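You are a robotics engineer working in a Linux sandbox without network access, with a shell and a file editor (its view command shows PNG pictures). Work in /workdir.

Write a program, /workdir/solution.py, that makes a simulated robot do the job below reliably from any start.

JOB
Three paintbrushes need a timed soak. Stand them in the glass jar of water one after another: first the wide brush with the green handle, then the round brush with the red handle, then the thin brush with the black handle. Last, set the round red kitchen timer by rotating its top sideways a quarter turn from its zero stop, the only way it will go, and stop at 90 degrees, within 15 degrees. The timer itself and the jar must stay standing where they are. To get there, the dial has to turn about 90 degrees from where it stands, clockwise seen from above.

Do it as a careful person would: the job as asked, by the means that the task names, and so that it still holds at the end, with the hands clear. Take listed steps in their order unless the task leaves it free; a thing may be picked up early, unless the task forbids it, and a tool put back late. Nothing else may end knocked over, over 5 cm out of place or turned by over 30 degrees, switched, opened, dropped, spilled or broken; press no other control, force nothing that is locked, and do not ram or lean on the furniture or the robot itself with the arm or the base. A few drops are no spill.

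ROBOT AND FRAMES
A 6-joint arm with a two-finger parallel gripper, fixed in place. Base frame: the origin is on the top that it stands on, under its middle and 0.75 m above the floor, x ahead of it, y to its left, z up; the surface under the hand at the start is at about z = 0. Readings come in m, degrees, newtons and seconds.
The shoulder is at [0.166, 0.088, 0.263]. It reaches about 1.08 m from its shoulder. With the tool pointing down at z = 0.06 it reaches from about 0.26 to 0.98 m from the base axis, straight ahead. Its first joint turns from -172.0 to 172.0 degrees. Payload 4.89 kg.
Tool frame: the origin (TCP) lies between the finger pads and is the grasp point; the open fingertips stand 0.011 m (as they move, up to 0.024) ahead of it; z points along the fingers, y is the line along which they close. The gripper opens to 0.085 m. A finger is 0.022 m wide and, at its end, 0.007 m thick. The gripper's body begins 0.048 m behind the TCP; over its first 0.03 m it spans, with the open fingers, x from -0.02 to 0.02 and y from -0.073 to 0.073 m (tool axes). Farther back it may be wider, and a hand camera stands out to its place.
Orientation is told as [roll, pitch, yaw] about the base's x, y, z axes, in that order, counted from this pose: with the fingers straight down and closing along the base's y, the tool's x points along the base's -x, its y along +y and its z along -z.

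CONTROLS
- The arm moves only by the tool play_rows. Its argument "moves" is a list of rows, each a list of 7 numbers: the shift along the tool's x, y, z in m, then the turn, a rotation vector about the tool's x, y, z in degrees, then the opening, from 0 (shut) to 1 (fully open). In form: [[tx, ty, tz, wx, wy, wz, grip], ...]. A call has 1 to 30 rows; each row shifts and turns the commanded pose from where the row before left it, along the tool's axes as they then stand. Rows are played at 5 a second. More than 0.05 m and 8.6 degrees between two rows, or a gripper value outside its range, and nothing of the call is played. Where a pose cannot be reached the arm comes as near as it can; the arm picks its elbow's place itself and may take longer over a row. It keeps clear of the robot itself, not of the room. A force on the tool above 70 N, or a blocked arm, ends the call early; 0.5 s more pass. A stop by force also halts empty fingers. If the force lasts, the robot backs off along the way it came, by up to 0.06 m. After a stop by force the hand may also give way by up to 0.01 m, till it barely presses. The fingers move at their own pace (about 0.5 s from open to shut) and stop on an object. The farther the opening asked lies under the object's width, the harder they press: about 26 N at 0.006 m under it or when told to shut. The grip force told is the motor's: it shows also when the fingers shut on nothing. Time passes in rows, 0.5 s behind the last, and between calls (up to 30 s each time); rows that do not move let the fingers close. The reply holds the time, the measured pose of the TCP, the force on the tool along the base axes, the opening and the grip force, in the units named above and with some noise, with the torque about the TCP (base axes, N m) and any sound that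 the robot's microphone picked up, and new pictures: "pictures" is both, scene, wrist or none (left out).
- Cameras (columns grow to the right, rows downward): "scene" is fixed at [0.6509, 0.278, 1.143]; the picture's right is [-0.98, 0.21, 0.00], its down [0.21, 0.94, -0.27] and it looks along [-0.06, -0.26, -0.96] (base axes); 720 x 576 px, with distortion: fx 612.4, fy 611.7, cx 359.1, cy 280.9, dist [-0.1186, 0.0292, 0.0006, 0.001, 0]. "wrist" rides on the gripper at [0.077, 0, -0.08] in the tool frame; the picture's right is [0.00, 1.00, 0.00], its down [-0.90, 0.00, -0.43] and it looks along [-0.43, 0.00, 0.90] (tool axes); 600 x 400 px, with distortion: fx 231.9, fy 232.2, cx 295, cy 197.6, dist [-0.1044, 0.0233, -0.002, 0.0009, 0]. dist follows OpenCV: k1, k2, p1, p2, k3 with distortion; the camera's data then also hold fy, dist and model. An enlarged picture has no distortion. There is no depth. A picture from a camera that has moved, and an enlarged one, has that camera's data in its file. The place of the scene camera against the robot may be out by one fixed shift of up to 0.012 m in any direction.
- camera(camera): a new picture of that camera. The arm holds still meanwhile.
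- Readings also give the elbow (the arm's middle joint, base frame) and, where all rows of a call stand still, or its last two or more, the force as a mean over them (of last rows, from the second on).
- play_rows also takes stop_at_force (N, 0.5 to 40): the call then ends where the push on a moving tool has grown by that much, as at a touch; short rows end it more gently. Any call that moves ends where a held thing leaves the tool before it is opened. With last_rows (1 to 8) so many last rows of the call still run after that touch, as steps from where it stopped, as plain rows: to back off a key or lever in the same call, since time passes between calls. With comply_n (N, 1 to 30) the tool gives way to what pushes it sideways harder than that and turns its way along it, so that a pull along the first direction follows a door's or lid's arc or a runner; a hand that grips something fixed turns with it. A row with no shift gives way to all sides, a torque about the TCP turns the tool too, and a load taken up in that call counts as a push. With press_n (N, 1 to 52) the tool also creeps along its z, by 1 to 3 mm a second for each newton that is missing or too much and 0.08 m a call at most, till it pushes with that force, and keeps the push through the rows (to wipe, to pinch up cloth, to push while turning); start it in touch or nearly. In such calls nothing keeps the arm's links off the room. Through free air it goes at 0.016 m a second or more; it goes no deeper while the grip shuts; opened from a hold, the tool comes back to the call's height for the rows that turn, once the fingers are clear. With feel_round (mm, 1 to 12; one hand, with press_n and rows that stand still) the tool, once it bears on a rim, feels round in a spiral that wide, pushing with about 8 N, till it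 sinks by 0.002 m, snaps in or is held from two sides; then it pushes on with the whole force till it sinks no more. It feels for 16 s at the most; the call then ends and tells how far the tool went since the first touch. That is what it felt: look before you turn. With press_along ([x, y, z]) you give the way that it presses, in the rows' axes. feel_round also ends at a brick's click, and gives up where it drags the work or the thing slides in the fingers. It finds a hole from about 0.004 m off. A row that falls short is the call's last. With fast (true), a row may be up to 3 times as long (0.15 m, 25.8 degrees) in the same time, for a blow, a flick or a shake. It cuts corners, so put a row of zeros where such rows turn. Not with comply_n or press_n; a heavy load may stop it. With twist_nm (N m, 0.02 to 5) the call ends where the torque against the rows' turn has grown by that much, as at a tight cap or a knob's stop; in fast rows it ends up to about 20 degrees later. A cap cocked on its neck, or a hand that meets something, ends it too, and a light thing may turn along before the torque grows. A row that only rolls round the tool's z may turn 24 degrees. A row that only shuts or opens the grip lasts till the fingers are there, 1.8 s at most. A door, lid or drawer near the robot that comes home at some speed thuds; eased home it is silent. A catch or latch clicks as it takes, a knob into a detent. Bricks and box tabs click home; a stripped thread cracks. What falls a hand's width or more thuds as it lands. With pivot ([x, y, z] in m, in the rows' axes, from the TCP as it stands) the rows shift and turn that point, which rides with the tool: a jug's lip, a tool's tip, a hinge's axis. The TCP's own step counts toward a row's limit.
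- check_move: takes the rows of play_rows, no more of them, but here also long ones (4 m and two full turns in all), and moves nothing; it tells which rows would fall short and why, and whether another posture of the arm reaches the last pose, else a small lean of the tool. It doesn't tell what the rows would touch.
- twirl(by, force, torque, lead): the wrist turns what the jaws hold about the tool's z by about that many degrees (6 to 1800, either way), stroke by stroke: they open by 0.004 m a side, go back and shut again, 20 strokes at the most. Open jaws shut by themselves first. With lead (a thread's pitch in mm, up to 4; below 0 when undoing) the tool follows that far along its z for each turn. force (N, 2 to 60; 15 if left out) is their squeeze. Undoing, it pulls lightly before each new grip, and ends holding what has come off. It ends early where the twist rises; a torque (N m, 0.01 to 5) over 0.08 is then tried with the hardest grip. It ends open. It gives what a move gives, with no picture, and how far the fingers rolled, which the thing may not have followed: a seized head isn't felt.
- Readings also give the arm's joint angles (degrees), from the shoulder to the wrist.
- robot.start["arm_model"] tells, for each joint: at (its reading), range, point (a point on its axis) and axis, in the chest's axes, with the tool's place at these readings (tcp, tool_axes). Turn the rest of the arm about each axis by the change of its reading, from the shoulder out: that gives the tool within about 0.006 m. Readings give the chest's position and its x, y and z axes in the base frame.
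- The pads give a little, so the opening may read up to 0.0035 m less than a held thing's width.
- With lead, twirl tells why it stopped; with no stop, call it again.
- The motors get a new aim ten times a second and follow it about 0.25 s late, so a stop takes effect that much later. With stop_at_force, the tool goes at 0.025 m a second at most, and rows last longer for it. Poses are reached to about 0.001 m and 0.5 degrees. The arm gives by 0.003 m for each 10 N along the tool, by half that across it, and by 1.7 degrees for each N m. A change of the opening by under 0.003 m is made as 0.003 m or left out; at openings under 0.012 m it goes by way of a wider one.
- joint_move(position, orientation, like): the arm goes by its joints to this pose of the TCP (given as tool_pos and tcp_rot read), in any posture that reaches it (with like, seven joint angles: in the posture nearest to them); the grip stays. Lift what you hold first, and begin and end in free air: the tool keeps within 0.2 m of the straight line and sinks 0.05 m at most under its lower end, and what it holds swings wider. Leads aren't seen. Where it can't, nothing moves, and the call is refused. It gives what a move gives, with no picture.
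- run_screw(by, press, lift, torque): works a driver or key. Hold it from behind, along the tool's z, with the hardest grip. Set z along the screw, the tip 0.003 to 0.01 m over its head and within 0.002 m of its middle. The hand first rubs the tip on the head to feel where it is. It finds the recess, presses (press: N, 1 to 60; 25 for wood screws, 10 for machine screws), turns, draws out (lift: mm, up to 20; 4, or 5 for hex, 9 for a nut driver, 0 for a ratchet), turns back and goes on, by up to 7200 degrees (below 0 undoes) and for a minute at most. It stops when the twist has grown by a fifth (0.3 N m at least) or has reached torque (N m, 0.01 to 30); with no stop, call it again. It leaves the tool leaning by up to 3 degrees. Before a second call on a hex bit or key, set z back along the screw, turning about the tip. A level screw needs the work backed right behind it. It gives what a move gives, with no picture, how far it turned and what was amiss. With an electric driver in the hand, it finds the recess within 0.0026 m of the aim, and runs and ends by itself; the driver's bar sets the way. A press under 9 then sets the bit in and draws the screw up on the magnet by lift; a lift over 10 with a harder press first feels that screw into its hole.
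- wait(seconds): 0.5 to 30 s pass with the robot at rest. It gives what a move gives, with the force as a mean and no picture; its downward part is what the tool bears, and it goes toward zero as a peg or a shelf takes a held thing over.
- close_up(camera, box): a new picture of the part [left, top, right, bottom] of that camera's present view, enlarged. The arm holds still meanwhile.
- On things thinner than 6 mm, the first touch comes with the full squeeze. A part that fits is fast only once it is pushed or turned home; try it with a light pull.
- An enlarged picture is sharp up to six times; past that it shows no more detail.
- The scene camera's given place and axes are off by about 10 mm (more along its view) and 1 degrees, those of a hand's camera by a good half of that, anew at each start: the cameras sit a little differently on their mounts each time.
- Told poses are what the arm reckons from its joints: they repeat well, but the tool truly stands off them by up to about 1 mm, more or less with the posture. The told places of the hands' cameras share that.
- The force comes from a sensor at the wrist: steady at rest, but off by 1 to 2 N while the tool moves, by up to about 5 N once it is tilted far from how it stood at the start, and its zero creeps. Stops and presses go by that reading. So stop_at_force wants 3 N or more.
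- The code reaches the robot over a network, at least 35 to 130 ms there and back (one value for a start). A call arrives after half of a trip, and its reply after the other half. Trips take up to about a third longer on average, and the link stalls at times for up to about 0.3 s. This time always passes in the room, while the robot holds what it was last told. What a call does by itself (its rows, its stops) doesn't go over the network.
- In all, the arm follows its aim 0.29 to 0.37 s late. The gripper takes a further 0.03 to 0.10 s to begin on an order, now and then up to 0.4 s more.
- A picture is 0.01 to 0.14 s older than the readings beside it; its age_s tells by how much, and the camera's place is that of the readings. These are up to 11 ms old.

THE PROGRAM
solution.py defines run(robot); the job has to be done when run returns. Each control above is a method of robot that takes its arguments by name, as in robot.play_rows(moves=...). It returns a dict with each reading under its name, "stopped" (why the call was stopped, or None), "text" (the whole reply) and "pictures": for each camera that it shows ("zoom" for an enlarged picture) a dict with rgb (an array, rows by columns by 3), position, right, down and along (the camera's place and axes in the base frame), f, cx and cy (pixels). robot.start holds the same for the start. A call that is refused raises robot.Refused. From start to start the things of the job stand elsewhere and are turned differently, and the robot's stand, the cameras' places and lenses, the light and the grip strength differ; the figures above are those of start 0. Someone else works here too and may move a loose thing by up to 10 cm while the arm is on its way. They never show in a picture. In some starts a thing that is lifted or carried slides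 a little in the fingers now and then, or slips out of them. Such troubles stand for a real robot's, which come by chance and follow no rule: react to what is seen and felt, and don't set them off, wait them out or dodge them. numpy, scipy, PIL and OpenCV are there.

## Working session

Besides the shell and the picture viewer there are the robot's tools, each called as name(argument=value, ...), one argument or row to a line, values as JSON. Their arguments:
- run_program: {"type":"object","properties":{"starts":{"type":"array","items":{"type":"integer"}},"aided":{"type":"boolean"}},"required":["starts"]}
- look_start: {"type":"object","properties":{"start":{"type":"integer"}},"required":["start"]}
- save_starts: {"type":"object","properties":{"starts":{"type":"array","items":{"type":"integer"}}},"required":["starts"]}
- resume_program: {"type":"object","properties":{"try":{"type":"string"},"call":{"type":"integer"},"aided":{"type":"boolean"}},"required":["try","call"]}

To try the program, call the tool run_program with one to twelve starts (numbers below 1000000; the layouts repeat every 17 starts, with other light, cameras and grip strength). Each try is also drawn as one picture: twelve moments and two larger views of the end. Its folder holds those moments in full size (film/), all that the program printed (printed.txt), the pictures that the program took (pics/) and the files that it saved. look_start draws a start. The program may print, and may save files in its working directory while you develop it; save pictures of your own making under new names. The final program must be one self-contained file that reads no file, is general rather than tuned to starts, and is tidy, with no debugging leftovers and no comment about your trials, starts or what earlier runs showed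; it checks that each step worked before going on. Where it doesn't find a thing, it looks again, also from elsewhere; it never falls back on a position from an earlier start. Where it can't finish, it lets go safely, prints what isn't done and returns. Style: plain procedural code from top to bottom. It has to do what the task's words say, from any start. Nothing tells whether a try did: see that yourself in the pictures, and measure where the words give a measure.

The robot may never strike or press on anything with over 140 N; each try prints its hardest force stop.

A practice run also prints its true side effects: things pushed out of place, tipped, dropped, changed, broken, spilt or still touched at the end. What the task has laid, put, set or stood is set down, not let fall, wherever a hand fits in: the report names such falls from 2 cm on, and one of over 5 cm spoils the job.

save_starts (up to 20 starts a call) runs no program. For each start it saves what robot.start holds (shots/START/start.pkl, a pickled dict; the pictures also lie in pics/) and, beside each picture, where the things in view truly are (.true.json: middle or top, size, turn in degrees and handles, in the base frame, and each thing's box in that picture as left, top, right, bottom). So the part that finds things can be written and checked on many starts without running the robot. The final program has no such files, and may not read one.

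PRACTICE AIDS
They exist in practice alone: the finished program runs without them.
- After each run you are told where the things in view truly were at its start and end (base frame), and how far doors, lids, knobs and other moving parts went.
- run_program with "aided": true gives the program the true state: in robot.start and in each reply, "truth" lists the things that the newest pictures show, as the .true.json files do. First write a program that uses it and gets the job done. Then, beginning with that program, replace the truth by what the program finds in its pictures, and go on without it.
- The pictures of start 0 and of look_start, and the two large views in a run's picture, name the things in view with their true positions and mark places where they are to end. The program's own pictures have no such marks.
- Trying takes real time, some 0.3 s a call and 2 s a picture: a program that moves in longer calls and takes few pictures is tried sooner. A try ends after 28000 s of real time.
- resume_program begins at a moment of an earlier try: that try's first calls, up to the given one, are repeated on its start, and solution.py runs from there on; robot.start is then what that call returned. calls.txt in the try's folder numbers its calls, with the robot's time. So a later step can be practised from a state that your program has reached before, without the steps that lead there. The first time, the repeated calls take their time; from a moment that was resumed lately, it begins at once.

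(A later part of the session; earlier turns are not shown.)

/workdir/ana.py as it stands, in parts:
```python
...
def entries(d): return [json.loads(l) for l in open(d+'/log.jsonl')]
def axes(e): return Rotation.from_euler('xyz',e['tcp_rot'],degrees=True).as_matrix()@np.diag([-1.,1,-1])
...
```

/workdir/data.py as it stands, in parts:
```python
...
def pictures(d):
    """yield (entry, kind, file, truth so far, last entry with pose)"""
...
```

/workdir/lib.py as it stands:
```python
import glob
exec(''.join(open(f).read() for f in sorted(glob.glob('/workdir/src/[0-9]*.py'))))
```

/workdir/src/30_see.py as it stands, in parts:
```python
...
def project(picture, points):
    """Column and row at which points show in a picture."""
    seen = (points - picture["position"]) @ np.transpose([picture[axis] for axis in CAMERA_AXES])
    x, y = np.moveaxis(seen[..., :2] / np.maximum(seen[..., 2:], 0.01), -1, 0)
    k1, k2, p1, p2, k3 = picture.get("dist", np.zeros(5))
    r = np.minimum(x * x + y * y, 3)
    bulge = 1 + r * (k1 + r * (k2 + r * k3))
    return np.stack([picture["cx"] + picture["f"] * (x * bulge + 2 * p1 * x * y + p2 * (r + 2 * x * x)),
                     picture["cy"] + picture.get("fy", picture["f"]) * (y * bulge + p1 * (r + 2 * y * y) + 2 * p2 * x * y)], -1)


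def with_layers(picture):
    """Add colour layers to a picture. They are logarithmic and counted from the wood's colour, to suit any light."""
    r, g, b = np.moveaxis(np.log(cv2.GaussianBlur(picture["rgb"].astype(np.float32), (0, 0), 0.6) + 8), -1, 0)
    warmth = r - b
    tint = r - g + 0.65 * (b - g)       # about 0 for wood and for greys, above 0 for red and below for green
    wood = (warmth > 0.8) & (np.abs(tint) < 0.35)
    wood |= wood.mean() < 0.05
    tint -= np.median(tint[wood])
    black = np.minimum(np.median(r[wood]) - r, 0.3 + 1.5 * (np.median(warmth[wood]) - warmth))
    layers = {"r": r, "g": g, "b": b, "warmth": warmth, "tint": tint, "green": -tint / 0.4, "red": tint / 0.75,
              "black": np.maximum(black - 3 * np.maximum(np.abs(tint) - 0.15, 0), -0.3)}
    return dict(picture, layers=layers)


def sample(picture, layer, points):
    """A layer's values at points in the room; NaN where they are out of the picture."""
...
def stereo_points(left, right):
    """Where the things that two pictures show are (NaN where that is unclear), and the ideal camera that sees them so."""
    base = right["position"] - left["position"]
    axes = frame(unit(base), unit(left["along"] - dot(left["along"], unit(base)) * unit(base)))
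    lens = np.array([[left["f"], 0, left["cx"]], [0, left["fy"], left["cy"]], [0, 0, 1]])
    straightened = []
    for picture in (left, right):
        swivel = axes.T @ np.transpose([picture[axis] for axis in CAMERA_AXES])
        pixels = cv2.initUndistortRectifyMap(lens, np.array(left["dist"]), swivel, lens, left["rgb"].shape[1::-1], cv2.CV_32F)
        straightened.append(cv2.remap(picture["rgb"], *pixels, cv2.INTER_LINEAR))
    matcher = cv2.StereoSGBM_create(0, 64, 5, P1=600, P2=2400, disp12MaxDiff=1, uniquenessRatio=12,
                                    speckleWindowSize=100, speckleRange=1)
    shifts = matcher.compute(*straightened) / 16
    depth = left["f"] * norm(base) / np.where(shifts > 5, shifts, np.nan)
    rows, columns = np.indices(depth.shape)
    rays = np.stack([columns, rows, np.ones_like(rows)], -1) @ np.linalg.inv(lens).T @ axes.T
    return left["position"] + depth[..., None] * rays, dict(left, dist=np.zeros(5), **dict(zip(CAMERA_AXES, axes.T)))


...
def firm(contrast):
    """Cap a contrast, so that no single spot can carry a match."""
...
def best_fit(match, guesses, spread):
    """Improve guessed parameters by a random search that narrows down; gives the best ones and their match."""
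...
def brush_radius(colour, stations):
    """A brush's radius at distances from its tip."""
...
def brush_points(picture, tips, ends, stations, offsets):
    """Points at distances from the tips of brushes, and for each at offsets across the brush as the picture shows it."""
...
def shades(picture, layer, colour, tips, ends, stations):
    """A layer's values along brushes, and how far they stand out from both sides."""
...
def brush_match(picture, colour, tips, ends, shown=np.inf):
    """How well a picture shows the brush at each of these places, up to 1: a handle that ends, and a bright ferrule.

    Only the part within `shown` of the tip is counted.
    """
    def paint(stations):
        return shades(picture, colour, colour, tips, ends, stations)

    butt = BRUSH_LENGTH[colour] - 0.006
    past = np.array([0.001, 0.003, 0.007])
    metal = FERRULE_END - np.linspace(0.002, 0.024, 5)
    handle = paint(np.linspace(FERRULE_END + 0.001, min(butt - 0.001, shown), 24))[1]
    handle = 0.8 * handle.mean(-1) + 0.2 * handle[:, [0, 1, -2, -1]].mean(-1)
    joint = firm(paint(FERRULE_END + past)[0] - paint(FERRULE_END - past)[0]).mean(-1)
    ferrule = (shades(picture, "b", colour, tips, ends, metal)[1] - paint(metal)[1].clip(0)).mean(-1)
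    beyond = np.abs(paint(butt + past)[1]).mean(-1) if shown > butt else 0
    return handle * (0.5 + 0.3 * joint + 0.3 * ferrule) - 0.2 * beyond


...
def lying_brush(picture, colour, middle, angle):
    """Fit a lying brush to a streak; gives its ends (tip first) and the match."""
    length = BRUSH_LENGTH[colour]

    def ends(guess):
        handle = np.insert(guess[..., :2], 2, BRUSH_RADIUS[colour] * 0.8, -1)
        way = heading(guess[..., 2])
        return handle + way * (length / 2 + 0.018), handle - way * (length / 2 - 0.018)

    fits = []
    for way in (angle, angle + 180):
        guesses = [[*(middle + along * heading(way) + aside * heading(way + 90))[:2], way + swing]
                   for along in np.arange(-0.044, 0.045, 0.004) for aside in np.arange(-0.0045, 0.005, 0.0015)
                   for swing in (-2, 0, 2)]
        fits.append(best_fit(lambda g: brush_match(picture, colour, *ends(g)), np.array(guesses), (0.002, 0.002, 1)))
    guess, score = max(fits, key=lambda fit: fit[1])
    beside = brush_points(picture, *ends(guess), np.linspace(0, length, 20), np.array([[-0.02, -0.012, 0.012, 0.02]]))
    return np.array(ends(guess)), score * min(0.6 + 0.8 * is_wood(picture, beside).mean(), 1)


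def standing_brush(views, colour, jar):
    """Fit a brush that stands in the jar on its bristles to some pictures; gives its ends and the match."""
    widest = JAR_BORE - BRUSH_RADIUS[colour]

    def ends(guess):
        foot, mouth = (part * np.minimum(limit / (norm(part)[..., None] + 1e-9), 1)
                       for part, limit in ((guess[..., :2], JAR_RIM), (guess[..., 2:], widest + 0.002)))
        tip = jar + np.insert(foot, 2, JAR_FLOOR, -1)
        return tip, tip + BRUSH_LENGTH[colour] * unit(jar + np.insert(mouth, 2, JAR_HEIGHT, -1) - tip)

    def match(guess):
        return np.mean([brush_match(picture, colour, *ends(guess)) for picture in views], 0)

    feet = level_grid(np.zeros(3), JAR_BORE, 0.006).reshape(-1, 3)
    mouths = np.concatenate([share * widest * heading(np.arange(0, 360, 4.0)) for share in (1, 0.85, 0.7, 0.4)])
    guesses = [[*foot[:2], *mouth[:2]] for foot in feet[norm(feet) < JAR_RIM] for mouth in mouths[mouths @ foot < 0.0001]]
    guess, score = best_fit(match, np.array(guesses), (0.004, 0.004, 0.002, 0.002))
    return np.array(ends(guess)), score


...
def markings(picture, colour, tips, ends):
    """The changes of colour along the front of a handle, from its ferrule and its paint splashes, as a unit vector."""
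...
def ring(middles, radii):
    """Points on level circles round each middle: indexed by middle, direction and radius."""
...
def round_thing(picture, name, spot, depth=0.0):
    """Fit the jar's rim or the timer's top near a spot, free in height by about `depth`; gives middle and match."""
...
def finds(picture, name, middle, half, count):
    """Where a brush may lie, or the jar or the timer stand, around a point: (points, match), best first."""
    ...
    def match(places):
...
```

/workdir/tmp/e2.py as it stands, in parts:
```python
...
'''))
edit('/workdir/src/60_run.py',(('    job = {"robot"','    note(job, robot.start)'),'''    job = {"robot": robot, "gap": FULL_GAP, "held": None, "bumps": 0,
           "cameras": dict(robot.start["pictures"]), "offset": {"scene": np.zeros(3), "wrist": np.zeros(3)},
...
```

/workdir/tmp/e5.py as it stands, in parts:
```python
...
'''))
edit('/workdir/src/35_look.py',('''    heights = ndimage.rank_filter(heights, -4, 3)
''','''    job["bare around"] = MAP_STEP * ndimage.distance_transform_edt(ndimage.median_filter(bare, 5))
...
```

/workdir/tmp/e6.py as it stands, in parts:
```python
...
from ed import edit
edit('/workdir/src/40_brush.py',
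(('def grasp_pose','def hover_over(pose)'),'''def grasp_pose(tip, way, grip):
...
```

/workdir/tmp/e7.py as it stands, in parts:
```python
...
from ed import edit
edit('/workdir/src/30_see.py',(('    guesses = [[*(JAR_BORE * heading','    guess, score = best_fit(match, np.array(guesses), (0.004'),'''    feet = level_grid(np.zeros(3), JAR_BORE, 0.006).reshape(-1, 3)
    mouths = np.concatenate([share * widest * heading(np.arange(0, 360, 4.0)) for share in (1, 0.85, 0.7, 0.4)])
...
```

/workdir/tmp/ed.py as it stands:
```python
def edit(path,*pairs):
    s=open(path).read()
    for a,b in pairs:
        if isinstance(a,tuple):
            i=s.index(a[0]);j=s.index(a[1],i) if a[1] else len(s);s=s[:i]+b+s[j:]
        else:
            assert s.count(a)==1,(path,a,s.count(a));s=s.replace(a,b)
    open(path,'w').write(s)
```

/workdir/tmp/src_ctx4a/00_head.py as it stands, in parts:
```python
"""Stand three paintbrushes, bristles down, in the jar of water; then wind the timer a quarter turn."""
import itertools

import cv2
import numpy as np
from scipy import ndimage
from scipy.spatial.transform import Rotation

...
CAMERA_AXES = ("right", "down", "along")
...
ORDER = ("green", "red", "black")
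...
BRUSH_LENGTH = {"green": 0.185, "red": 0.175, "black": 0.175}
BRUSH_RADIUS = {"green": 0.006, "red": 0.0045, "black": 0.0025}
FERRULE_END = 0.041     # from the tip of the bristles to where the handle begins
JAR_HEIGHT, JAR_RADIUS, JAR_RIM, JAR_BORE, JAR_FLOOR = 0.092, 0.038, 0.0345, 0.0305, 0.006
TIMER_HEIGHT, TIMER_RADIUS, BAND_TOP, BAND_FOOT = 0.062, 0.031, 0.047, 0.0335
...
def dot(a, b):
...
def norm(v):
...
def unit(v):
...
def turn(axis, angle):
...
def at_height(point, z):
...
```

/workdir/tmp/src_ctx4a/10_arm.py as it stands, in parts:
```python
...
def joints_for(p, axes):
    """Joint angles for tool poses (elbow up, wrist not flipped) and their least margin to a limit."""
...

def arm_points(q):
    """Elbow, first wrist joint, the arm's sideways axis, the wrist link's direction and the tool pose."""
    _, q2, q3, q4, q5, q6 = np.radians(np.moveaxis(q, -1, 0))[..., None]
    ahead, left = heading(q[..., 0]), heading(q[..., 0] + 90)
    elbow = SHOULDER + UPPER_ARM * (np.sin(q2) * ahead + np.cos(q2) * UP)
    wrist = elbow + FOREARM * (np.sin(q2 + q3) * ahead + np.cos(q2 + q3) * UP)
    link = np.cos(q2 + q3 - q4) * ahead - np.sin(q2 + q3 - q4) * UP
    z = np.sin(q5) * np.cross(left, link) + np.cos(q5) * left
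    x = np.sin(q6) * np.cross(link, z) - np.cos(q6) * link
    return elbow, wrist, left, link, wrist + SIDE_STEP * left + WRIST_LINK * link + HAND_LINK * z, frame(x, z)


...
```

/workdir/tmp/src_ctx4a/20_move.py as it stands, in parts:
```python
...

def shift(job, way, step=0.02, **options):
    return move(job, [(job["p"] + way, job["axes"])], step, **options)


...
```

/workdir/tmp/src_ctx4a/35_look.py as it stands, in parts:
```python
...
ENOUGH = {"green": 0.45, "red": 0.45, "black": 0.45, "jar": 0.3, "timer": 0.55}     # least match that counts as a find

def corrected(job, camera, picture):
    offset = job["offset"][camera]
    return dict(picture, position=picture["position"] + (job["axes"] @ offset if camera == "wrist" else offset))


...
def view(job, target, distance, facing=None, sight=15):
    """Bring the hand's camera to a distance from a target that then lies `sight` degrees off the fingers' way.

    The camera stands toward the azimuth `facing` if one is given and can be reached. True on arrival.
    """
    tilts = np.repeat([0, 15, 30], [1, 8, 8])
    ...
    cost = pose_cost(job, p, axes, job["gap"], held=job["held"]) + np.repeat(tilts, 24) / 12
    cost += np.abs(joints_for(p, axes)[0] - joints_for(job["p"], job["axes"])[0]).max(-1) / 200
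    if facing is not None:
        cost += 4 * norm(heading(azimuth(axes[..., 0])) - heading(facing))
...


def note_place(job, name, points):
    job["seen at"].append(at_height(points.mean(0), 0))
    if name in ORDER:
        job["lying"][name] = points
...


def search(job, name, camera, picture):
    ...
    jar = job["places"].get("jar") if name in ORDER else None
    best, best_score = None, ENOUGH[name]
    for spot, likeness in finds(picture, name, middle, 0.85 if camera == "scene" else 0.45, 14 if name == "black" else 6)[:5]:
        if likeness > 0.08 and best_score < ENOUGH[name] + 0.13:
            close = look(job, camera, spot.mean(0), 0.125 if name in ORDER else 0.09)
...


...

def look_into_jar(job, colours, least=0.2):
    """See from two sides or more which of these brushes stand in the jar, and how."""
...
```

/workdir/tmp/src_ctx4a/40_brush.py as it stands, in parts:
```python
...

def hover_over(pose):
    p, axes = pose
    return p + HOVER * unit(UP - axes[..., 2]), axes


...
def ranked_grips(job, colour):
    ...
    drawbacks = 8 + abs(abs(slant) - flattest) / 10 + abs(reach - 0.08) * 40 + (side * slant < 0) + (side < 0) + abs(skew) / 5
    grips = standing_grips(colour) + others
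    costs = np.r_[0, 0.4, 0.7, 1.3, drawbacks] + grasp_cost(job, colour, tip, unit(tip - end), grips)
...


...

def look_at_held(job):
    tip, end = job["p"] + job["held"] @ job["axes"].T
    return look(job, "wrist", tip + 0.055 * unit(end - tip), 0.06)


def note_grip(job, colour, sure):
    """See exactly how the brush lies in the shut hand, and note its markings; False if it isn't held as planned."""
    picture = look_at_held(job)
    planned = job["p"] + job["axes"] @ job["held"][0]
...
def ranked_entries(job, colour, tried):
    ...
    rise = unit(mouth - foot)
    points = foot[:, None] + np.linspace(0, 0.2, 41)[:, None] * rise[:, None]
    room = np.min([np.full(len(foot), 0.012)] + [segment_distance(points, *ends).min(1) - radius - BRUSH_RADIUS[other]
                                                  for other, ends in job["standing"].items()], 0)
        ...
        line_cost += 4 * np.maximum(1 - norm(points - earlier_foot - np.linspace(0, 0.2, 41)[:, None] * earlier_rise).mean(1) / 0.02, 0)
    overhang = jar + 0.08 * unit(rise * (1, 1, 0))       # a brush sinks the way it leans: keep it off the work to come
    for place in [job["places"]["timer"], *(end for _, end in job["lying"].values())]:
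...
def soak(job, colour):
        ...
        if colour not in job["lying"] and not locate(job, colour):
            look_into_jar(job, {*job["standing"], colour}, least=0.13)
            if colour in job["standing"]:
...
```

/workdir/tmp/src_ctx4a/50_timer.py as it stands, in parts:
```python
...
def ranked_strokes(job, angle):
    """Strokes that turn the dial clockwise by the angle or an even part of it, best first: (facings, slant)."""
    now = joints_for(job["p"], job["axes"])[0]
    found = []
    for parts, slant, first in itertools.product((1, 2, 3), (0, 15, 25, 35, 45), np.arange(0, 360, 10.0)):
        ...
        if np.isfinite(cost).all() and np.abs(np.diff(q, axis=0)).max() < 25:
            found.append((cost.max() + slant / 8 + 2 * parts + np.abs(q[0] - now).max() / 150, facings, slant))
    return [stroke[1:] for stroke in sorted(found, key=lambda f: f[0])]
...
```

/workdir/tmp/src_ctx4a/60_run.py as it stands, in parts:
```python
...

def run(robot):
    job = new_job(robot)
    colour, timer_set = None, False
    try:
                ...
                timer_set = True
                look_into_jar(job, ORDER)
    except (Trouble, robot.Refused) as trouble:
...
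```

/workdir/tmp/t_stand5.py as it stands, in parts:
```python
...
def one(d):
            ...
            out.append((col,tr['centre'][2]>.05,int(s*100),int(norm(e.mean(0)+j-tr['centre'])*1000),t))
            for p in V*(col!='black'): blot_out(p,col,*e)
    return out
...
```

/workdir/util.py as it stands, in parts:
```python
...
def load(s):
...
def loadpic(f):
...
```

```bash
cd /workdir && cat > tmp/t_stand6.py <<'E'
import sys,os,time,pickle;sys.path.insert(0,'/workdir/tmp');os.environ['OMP_NUM_THREADS']='1'
import glob;sys.path.insert(0,'/workdir')
import lib
from lib import *
import data,util
from ana import entries,axes as AX
from multiprocessing import Pool
def one(d):
    m=[e['msg'] for e in entries(d) if e.get('msg','').startswith('calibrate')][0];off=np.array(eval(m[10:])[0])/1000
    P=[x for x in data.pictures(d) if 'look_into_jar' in x[0]['stack']];out=[]
    for a,b in zip(P,P[1:]):
        if b[0]['n']-a[0]['n']>7 or a[3]['round brush']['centre'][2]<.05: continue
        V=[]
        for e,k,f,T,pose in(a,b):
            c=util.loadpic(f);c['position']=c['position']+AX(pose)@off;c=with_layers(c)
            j=at_height(round_thing(c,'jar',at_height(T['rinse jar']['centre'],.091))[0],0);V.append(dict(c,position=c['position']-j))
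        F={col:standing_brush(V,col,np.zeros(3))[0] for col in ORDER[:2]}
        out.append((d[5:]+':%d'%a[0]['n'],[{k:v for k,v in c.items() if k!='layers'} for c in V],F,np.array(T['liner brush']['centre'])-j))
    return out
if __name__=='__main__':
    pickle.dump(sum(Pool(2).map(one,sorted(glob.glob('runs/01[79]_*'))),[]),open('tmp/stand.pkl','wb'))
E
python3 tmp/t_stand6.py; cat > tmp/t_stand7.py <<'E'
import sys,os,time,pickle;sys.path.insert(0,'/workdir');os.environ['OMP_NUM_THREADS']='1'
import lib
from lib import *
from multiprocessing import Pool
C=pickle.load(open('tmp/stand.pkl','rb'))
def upper(picture,colour,tips,ends,mode,start):
    butt=BRUSH_LENGTH[colour]-.006;st=np.linspace(start,butt-.002,12)
    offsets = np.outer(brush_radius(colour, st), (-0.65, 0, 0.65, -1.15, 1.15)) + (0, 0, 0, -0.0013, 0.0013)
    v = sample(picture, colour, brush_points(picture, tips, ends, st, offsets))
    h=firm((v[...,:3].min(-1) if 'min' in mode else v[...,:3].mean(-1))-v[...,3:].max(-1)).mean(-1)
    return h
def blot(picture,colour,tip,end,k):
    stations = np.linspace(FERRULE_END, BRUSH_LENGTH[colour] - 0.006, 80)
    points = tip + stations[:, None] * unit(end - tip)
    radii = (brush_radius(colour, stations) + k) * picture["f"] / dot(points - picture["position"], picture["along"])
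    for pixel, radius in zip(project(picture, points), radii):
        cv2.circle(picture["layers"]["black"], pixel.round().astype(int).tolist(), round(radius), -0.3, -1)
def one(x):
    i,(mode,start,k)=x;n,V,F,mid=C[i];V=[with_layers(c) for c in V]
    for p in V:
        for c in F: blot(p,c,*F[c],k)
    lib.brush_match=lambda p,c,t,e:upper(p,c,t,e,mode,start)
    e,s=lib.standing_brush(V,'black',np.zeros(3));return mid[2]>.05,int(s*100),int(norm(e.mean(0)-mid)*1000),n
if __name__=='__main__':
    P=Pool(2)
    for v in (('mean',.1,.0005),('min',.1,.0005),('min',.1,.001),('min',.06,.0005)):
        R=sorted(P.map(one,[(i,v) for i in range(len(C))]))
        print(v,'true',' '.join(f'{s}({e})' if e>8 else str(s) for t,s,e,n in R if t),'false',[s for t,s,e,n in R if not t],[n for t,s,e,n in R if t][:3])
E
time python3 tmp/t_stand7.py
```

```text
('mean', 0.1, 0.0005) true 49 52(11) 53(24) 54 54 55(10) 55(10) 56 56 56(11) 56(12) 58 60 61 61 63 68(13) 69 72 73 74 76 78 79 79 80 80 81 84 84 85 88 88 false [32, 32, 33, 34, 35, 35, 35, 36, 38, 38, 40, 41, 41, 42, 43] ['019_start110:169', '019_start110:172', '019_start110:175']
('min', 0.1, 0.0005) true 32(15) 33(36) 34(17) 36(34) 36(34) 37 37(31) 37(34) 37(36) 37(38) 38 38(36) 38(42) 39(9) 40(15) 41(16) 41(17) 41(21) 42(13) 43 44 44(23) 45 47 50 51 56 67 69 70 71 71 72 false [17, 25, 30, 31, 32, 32, 33, 33, 35, 36, 36, 38, 38, 38, 39] ['019_start102:147', '019_start110:172', '019_start102:185']
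('min', 0.1, 0.001) true 32 32(11) 33(27) 34(13) 34(17) 34(23) 34(32) 36(40) 36(40) 36(41) 36(42) 37(10) 37(13) 37(17) 37(22) 37(36) 38 38(17) 38(36) 38(43) 39(19) 40(20) 41(20) 41(22) 42 42(23) 43 55 56 59 63 64 69 false [16, 25, 27, 28, 29, 30, 32, 32, 32, 33, 33, 36, 38, 38, 39] ['019_start109:181', '019_start115:194', '019_start110:172']
('min', 0.06, 0.0005) true 24 26 33 34 36 36(27) 36(35) 36(40) 36(40) 36(42) 38(36) 39(36) 41 45 45 47 50(22) 51 51 52 54 54 55 59 61 63 64 67 72 73 73 74 74 false [30, 30, 31, 31, 32, 32, 32, 33, 34, 34, 35, 36, 38, 38, 39] ['019_start115:150', '019_start115:194', '019_start115:197']
real	1m34.753s
user	2m48.472s
sys	0m12.795s
```

```bash
cd /workdir && cat > tmp/e8.py <<'E'
import sys;sys.path.insert(0,'/workdir/tmp')
from ed import edit
edit('/workdir/src/30_see.py',('''    widest = JAR_BORE - BRUSH_RADIUS[colour]
''','''    widest = JAR_BORE - BRUSH_RADIUS[colour]
    lowest = 0.1 if colour == "black" else FERRULE_END + 0.002      # black shows poorly through glass and water
    stations = np.linspace(lowest, BRUSH_LENGTH[colour] - 0.008, 16)
'''),('''        return np.mean([brush_match(picture, colour, *ends(guess)) for picture in views], 0)
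''','''        return np.mean([shades(picture, colour, colour, *ends(guess), stations)[1] for picture in views], (0, 2))
'''))
E
python3 tmp/e8.py; sed -i "s/ or a\[3\]\['round brush'\]\['centre'\]\[2\]<.05//; s/for p in V\*(col!='black')/for p in V*int(col!='black' and tr['centre'][2]>.05)/" tmp/t_stand5.py; time python3 tmp/t_stand5.py
```

```text
green true 61 62 63 63 63 63 64 64 67 68 68 69 69 70 70 73(11) 74 74 75 75 76 76 76 77 78 80 80 80(7) 80 80 81 82 83 84 84 84 84 85 86 86 86 86 87 87 88 88 88 88 88 88 88 89 90 90 90 91 91 92(14) 92 92 92 94 94 false []
red true 80(12) 82 83 83 84 84 84 85 85 85 85 85 85 85 85 85 85 85 85 85 86 86 86 86 87 87 87(10) 88 88 88 88 88 88 89 89 89 89 90 90 90 90 90 91 91 92 92 92 92 false [4, 9, 14, 16, 16, 17, 18, 20, 22, 24, 25, 27, 27, 28, 31]
black true 54(11) 56 57(11) 57(11) 59 59 60 60 61 61 61 62 62 62(9) 66(9) 70 70(9) 72 72 74 75 77 78 82 82(11) 84 84 86 87 87 88 91 92 false [4, 4, 6, 6, 8, 9, 9, 9, 10, 13, 15, 15, 15, 20, 23, 29, 34, 34, 35, 36, 36, 37, 38, 38, 38, 39, 40, 40, 41, 41]
1.269228286844082
real	2m21.585s
user	3m47.322s
sys	0m23.140s
```

```bash
cd /workdir && cat > tmp/e9.py <<'E'
import sys;sys.path.insert(0,'/workdir/tmp')
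from ed import edit
edit('/workdir/src/35_look.py',('least=0.2','least=0.47'))
edit('/workdir/src/40_brush.py',('least=0.13','least=0.35'))
E
python3 tmp/e9.py; ./build.sh final; awk 'length>120{print FILENAME":"FNR": "length": "$0}' src/[0-9]*.py; python3 - <<'E'
import ast,re
s=open('/workdir/solution.py').read();t=ast.parse(s)
names=[n.name for n in t.body if isinstance(n,(ast.FunctionDef,ast.ClassDef))]+[x.id for n in t.body if isinstance(n,ast.Assign) for g in n.targets for x in ast.walk(g) if isinstance(x,ast.Name)]
print('unused',[n for n in names if len(re.findall(r'\b'+n+r'\b',s))<2]);print(len(s.splitlines()))
for f in t.body:
    if isinstance(f,ast.FunctionDef):
        st={x.id for x in ast.walk(f) if isinstance(x,ast.Name) and isinstance(x.ctx,ast.Store)}|{a.arg for a in f.args.args};ld={x.id for x in ast.walk(f) if isinstance(x,ast.Name) and isinstance(x.ctx,ast.Load)}
        if st-ld-{'_'}: print(f.name,st-ld-{'_'})
        if st&set(names): print('shadow',f.name,st&set(names))
E
```

```text
src/00_head.py:29: 124: TITLE = {"green": "wide green brush", "red": "round red brush", "black": "thin black brush", "jar": "jar", "timer": "timer"}
src/30_see.py:11: 128:                      picture["cy"] + picture.get("fy", picture["f"]) * (y * bulge + p1 * (r + 2 * y * y) + 2 * p2 * x * y)], -1)
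src/30_see.py:39: 122:     """Where the things that two pictures show are (NaN where that is unclear), and the ideal camera that sees them so."""
src/30_see.py:46: 126:         pixels = cv2.initUndistortRectifyMap(lens, np.array(left["dist"]), swivel, lens, left["rgb"].shape[1::-1], cv2.CV_32F)
src/30_see.py:89: 134:     return BRUSH_RADIUS[colour] * np.interp(stations, (0.013, FERRULE_END, 0.075, BRUSH_LENGTH[colour] - 0.006), (0.6, 0.77, 1, 0.57))
src/30_see.py:93: 121:     """Points at distances from the tips of brushes, and for each at offsets across the brush as the picture shows it."""
src/30_see.py:186: 122:     guesses = [[*foot[:2], *mouth[:2]] for foot in feet[norm(feet) < JAR_RIM] for mouth in mouths[mouths @ foot < 0.0001]]
src/30_see.py:195: 122:     radii = (brush_radius(colour, stations) + 0.0005) * picture["f"] / dot(points - picture["position"], picture["along"])
src/30_see.py:220: 128:     guesses = np.array([(slide, swing, aside, aside) for slide in slides for swing in swings for aside in (-0.0015, 0, 0.0015)])
src/30_see.py:221: 135:     guess, score = best_fit(lambda g: match(*(job["p"] + end @ job["axes"].T for end in ends(g))), guesses, (0.001, 1, 0.0007, 0.0007))
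src/30_see.py:232: 122:     blue = sample(picture, "b", ring(middles, (JAR_BORE - 0.0012, JAR_BORE + 0.0009, JAR_RIM - 0.0009, JAR_RIM + 0.0012)))
src/30_see.py:266: 122:     guesses = np.concatenate([guesses + k * depth * sight / sight[:, 2:] for k in ((-2, -1, 0, 1, 2) if depth else (0,))])
src/35_look.py:19: 129:         whole.update({key: job["axes"] @ whole[key] for key in CAMERA_AXES}, position=job["p"] + job["axes"] @ whole["position"])
src/35_look.py:58: 126:     for spot, likeness in finds(picture, name, middle, 0.85 if camera == "scene" else 0.45, 14 if name == "black" else 6)[:5]:
src/40_brush.py:54: 132:     others = list(itertools.product((0.03, 0.045, 0.06, 0.08, 0.1, 0.12, 0.14), range(-40, 41, 10), (1, -1), (0, -15, 15, -30, 30)))
src/40_brush.py:57: 126:     drawbacks = 8 + abs(abs(slant) - flattest) / 10 + abs(reach - 0.08) * 40 + (side * slant < 0) + (side < 0) + abs(skew) / 5
src/40_brush.py:224: 126:     line_cost = 8 * (1 - room / 0.012) + abs(lean - 14) / 6 + 30 * norm((foot - jar)[:, :2]) + 70 * norm((mouth - jar)[:, :2])
src/40_brush.py:226: 136:         line_cost += 4 * np.maximum(1 - norm(points - earlier_foot - np.linspace(0, 0.2, 41)[:, None] * earlier_rise).mean(1) / 0.02, 0)
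src/40_brush.py:234: 124:     cost = line_cost[best] + tilt / 10 + np.abs(joints_for(p, axes)[0] - joints_for(job["p"], job["axes"])[0]).max(-1) / 150
unused ['run']
1241
```

```bash
cd /workdir && cp -r src tmp/src_ctx4b && cat > tmp/e10.py <<'E'
import sys;sys.path.insert(0,'/workdir/tmp')
from ed import edit
edit('/workdir/src/00_head.py',
('''then wind the timer a quarter turn."""
''','''then wind the timer a quarter turn.

The things are found by fitting their shapes to pictures. A brush is pinched at a slant near the end of its handle,
swung upright and lowered to the jar's bottom; one that lies wrong for that grip is first laid down the other way.
The timer's top is twisted with two fingertips pressed on it, and its scale is then read against its pointer.
"""
'''),
('''"black": "thin black brush", "jar"''','''"black": "thin black brush",
         "jar"'''),
('''JAR_HEIGHT, JAR_RADIUS,''','''TAPER = 0.006           # the rounded end of a handle, which hardly shows
JAR_HEIGHT, JAR_RADIUS,'''))
edit('/workdir/src/30_see.py',
(('    return np.stack([picture["cx"]','def with_layers'),'''    across = x * bulge + 2 * p1 * x * y + p2 * (r + 2 * x * x)
    down = y * bulge + p1 * (r + 2 * y * y) + 2 * p2 * x * y
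    return np.stack([picture["cx"] + picture["f"] * across, picture["cy"] + picture.get("fy", picture["f"]) * down], -1)


'''),
('"""Where the things that two pictures show are (NaN where that is unclear), and the ideal camera that sees them so."""','"""The point in the room at each pixel of a stereo pair (NaN where unclear), and the camera of those pixels."""'),
('''    straightened = []
''','''    size, straightened = left["rgb"].shape[1::-1], []
'''),
('lens, left["rgb"].shape[1::-1], cv2.CV_32F)','lens, size, cv2.CV_32F)'),
('''    return BRUSH_RADIUS[colour] * np.interp(stations, (0.013, FERRULE_END, 0.075, BRUSH_LENGTH[colour] - 0.006), (0.6, 0.77, 1, 0.57))
''','''    knots = (0.013, FERRULE_END, 0.075, BRUSH_LENGTH[colour] - TAPER)
    return BRUSH_RADIUS[colour] * np.interp(stations, knots, (0.6, 0.77, 1, 0.57))
'''),
('"""Points at distances from the tips of brushes, and for each at offsets across the brush as the picture shows it."""','"""Points at distances from the tips of brushes, each with offsets across the brush as the picture shows it."""'),
('    butt = BRUSH_LENGTH[colour] - 0.006\n','    butt = BRUSH_LENGTH[colour] - TAPER\n'),
('BRUSH_LENGTH[colour] - 0.008, 16)','BRUSH_LENGTH[colour] - TAPER - 0.002, 16)'),
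('''    guesses = [[*foot[:2], *mouth[:2]] for foot in feet[norm(feet) < JAR_RIM] for mouth in mouths[mouths @ foot < 0.0001]]
''','''    guesses = [[*foot[:2], *mouth[:2]]
               for foot in feet[norm(feet) < JAR_RIM] for mouth in mouths[mouths @ foot < 0.0001]]
'''),
('BRUSH_LENGTH[colour] - 0.006, 80)','BRUSH_LENGTH[colour] - TAPER, 80)'),
('''    radii = (brush_radius(colour, stations) + 0.0005) * picture["f"] / dot(points - picture["position"], picture["along"])
''','''    depths = dot(points - picture["position"], picture["along"])
    radii = (brush_radius(colour, stations) + 0.0005) * picture["f"] / depths
'''),
(('    guesses = np.array([(slide, swing, aside','    return np.array(ends(guess)), score\n\n\ndef ring'),'''    def match_in_room(guess):
        return match(*(job["p"] + end @ job["axes"].T for end in ends(guess)))

    guesses = [(slide, swing, aside, aside) for slide in slides for swing in swings for aside in (-0.0015, 0, 0.0015)]
    guess, score = best_fit(match_in_room, np.array(guesses), (0.001, 1, 0.0007, 0.0007))
'''),
('''    blue = sample(picture, "b", ring(middles, (JAR_BORE - 0.0012, JAR_BORE + 0.0009, JAR_RIM - 0.0009, JAR_RIM + 0.0012)))
''','''    radii = (JAR_BORE - 0.0012, JAR_BORE + 0.0009, JAR_RIM - 0.0009, JAR_RIM + 0.0012)
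    blue = sample(picture, "b", ring(middles, radii))
'''),
('''    guesses = np.concatenate([guesses + k * depth * sight / sight[:, 2:] for k in ((-2, -1, 0, 1, 2) if depth else (0,))])
''','''    rises = np.unique(depth * np.arange(-2, 3))
    guesses = np.concatenate([guesses + rise * sight / sight[:, 2:] for rise in rises])
'''))
edit('/workdir/src/35_look.py',
('''def corrected(job, camera, picture):
''','''def corrected(job, camera, picture):
    """A picture with its camera's measured place instead of the told one."""
'''),
('''        whole.update({key: job["axes"] @ whole[key] for key in CAMERA_AXES}, position=job["p"] + job["axes"] @ whole["position"])
''','''        whole.update({axis: job["axes"] @ whole[axis] for axis in CAMERA_AXES},
                     position=job["p"] + job["axes"] @ whole["position"])
'''),
('''    cost += np.abs(joints_for(p, axes)[0] - joints_for(job["p"], job["axes"])[0]).max(-1) / 200
''','''    cost += joint_way(job, p, axes) / 200
'''),
('''def note_place(job, name, points):
''','''def note_place(job, name, points):
    """Keep where a thing has been found."""
'''),
('''    best, best_score = None, ENOUGH[name]
    for spot, likeness in finds(picture, name, middle, 0.85 if camera == "scene" else 0.45, 14 if name == "black" else 6)[:5]:
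''','''    spots = finds(picture, name, middle, 0.85 if camera == "scene" else 0.45, 14 if name == "black" else 6)
    best, best_score = None, ENOUGH[name]
    for spot, likeness in spots[:5]:
'''))
edit('/workdir/src/10_arm.py',
('''def arm_points(q):''','''def joint_way(job, p, axes):
    """The largest turn of a joint between the present pose and each of these."""
    return np.abs(joints_for(p, axes)[0] - joints_for(job["p"], job["axes"])[0]).max(-1)


def arm_points(q):'''))
edit('/workdir/src/20_move.py',
('''def shift(job, way, step=0.02, **options):
''','''def shift(job, way, step=0.02, **options):
    """Move the hand without turning it."""
'''))
edit('/workdir/src/40_brush.py',
('''def hover_over(pose):
''','''def hover_over(pose):
    """The pose above and behind a grasp from which the hand comes down."""
'''),
(('    others = list(itertools','    grips = standing_grips'),'''    reaches = (0.03, 0.045, 0.06, 0.08, 0.1, 0.12, 0.14)
    others = list(itertools.product(reaches, range(-40, 41, 10), (1, -1), (0, -15, 15, -30, 30)))
    reach, slant, side, skew = np.transpose(others)
    flattest = 20 if colour == "black" else 0       # only a slanted finger's corner gets down to so thin a handle
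    drawbacks = 8 + abs(abs(slant) - flattest) / 10 + abs(reach - 0.08) * 40 + abs(skew) / 5
    drawbacks = drawbacks + (side * slant < 0) + (side < 0)
'''),
('''def look_at_held(job):
''','''def look_at_held(job):
    """An enlarged picture of the front of the held brush."""
'''),
('''    """See exactly how the brush lies in the shut hand, and note its markings; False if it isn't held as planned."""
''','''    """See exactly how the brush lies in the shut hand, and note its markings.

    False if it doesn't seem to be held as planned, unless its place was `sure`.
    """
'''),
('''    points = foot[:, None] + np.linspace(0, 0.2, 41)[:, None] * rise[:, None]
''','''    stations = np.linspace(0, 0.2, 41)[:, None]
    points = foot[:, None] + stations * rise[:, None]
'''),
(('    line_cost = 8 *','    overhang = '),'''    line_cost = 8 * (1 - room / 0.012) + abs(lean - 14) / 6
    line_cost += 30 * norm((foot - jar)[:, :2]) + 70 * norm((mouth - jar)[:, :2])
    for earlier_foot, earlier_rise in tried:
        line_cost += 4 * np.maximum(1 - norm(points - earlier_foot - stations * earlier_rise).mean(1) / 0.02, 0)
'''),
('''tilt / 10 + np.abs(joints_for(p, axes)[0] - joints_for(job["p"], job["axes"])[0]).max(-1) / 150''','''tilt / 10 + joint_way(job, p, axes) / 150'''))
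edit('/workdir/src/50_timer.py',
('''    now = joints_for(job["p"], job["axes"])[0]
''',''),
('np.abs(q[0] - now).max() / 150','joint_way(job, p[0], axes[0]) / 150'))
edit('/workdir/src/60_run.py',
('look_into_jar(job, ORDER)','look_into_jar(job, ORDER, least=0.35)'),
('''def run(robot):
''','''def run(robot):
    """Survey the table, soak the brushes in their order, then set the timer and look at the jar once more."""
'''))
import glob
for i,f in enumerate(sorted(glob.glob('/workdir/src/[0-9]*.py'))):
    s=open(f).read().strip('\n')+'\n';open(f,'w').write(('\n\n' if i else '')+s)
E
python3 tmp/e10.py && ./build.sh final && awk 'length>120{print FNR": "length": "$0}' solution.py; grep -n -i "truth\|start [0-9]\|trial\|debug\|open(" solution.py; sed -n 1,50p solution.py
```

```text
"""Stand three paintbrushes, bristles down, in the jar of water; then wind the timer a quarter turn.

The things are found by fitting their shapes to pictures. A brush is pinched at a slant near the end of its handle,
swung upright and lowered to the jar's bottom; one that lies wrong for that grip is first laid down the other way.
The timer's top is twisted with two fingertips pressed on it, and its scale is then read against its pointer.
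"""
import itertools

import cv2
import numpy as np
from scipy import ndimage
from scipy.spatial.transform import Rotation

# Lengths are in metres, angles in degrees. A pose is (position, 3 x 3 matrix of the tool's axes).
UP = np.array([0.0, 0.0, 1.0])
TOOL_DOWN = np.diag([-1.0, 1.0, -1.0])

# The robot.
SHOULDER = np.array([0.06, 0.0, 0.263])
UPPER_ARM, FOREARM, SIDE_STEP, WRIST_LINK, HAND_LINK = 0.425, 0.392, 0.134, 0.1, 0.242
JOINT_LOW = np.array([-170.0, -95, 2, -66, 10, -175])
JOINT_HIGH = np.array([170.0, 112, 164, 273, 170, 175])
PLATE_MIDDLE, PLATE_HALF = np.array([0.018, -0.037, 0.05]), np.array([0.138, 0.168, 0.05])
MAST = np.array([-0.07, -0.16])
REACH = 1.15
CAMERA_AXES = ("right", "down", "along")
FULL_GAP = 0.085
FINGER_END = 0.024      # how far the nearly shut fingertips stand ahead of the TCP
FINGER_HALF = 0.011
PINCH = 0.021           # where along the tool's z a brush lies between the pads

# The things of the job.
ORDER = ("green", "red", "black")
TITLE = {"green": "wide green brush", "red": "round red brush", "black": "thin black brush",
         "jar": "jar", "timer": "timer"}
BRUSH_LENGTH = {"green": 0.185, "red": 0.175, "black": 0.175}
BRUSH_RADIUS = {"green": 0.006, "red": 0.0045, "black": 0.0025}
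FERRULE_END = 0.041     # from the tip of the bristles to where the handle begins
TAPER = 0.006           # the rounded end of a handle, which hardly shows
JAR_HEIGHT, JAR_RADIUS, JAR_RIM, JAR_BORE, JAR_FLOOR = 0.092, 0.038, 0.0345, 0.0305, 0.006
TIMER_HEIGHT, TIMER_RADIUS, BAND_TOP, BAND_FOOT = 0.062, 0.031, 0.047, 0.0335
SEEN_AT = {"jar": 0.091, "timer": 0.049}    # height of the outline by which each is found

# The map of the table.
MAP_STEP = 0.01
MAP_LEVELS = 36
FLAT = 0.025            # what stands lower than this is no obstacle
UNSEEN_HEIGHT = 0.2     # a part of the table that no picture shows is taken to bear something this tall
```

```bash
cd /workdir && python3 - <<'E'
import util,numpy as np,json
S=set()
for s in range(74):
    r=util.load(s);S.add((tuple(np.round(r['chest position'],3)+0.0),round(float(np.array(r['tool_pos'])[2]),1)>0))
print(S)
print([(n,n%17) for n in (4013,5279,6106,7345,8221,9472,10558,11803,12964,14127)])
E
cp solution.py tmp/final_v1.py
```

```text
{((np.float64(0.0), np.float64(0.0), np.float64(0.263)), True)}
[(4013, 1), (5279, 9), (6106, 3), (7345, 1), (8221, 10), (9472, 3), (10558, 1), (11803, 5), (12964, 10), (14127, 0)]
```

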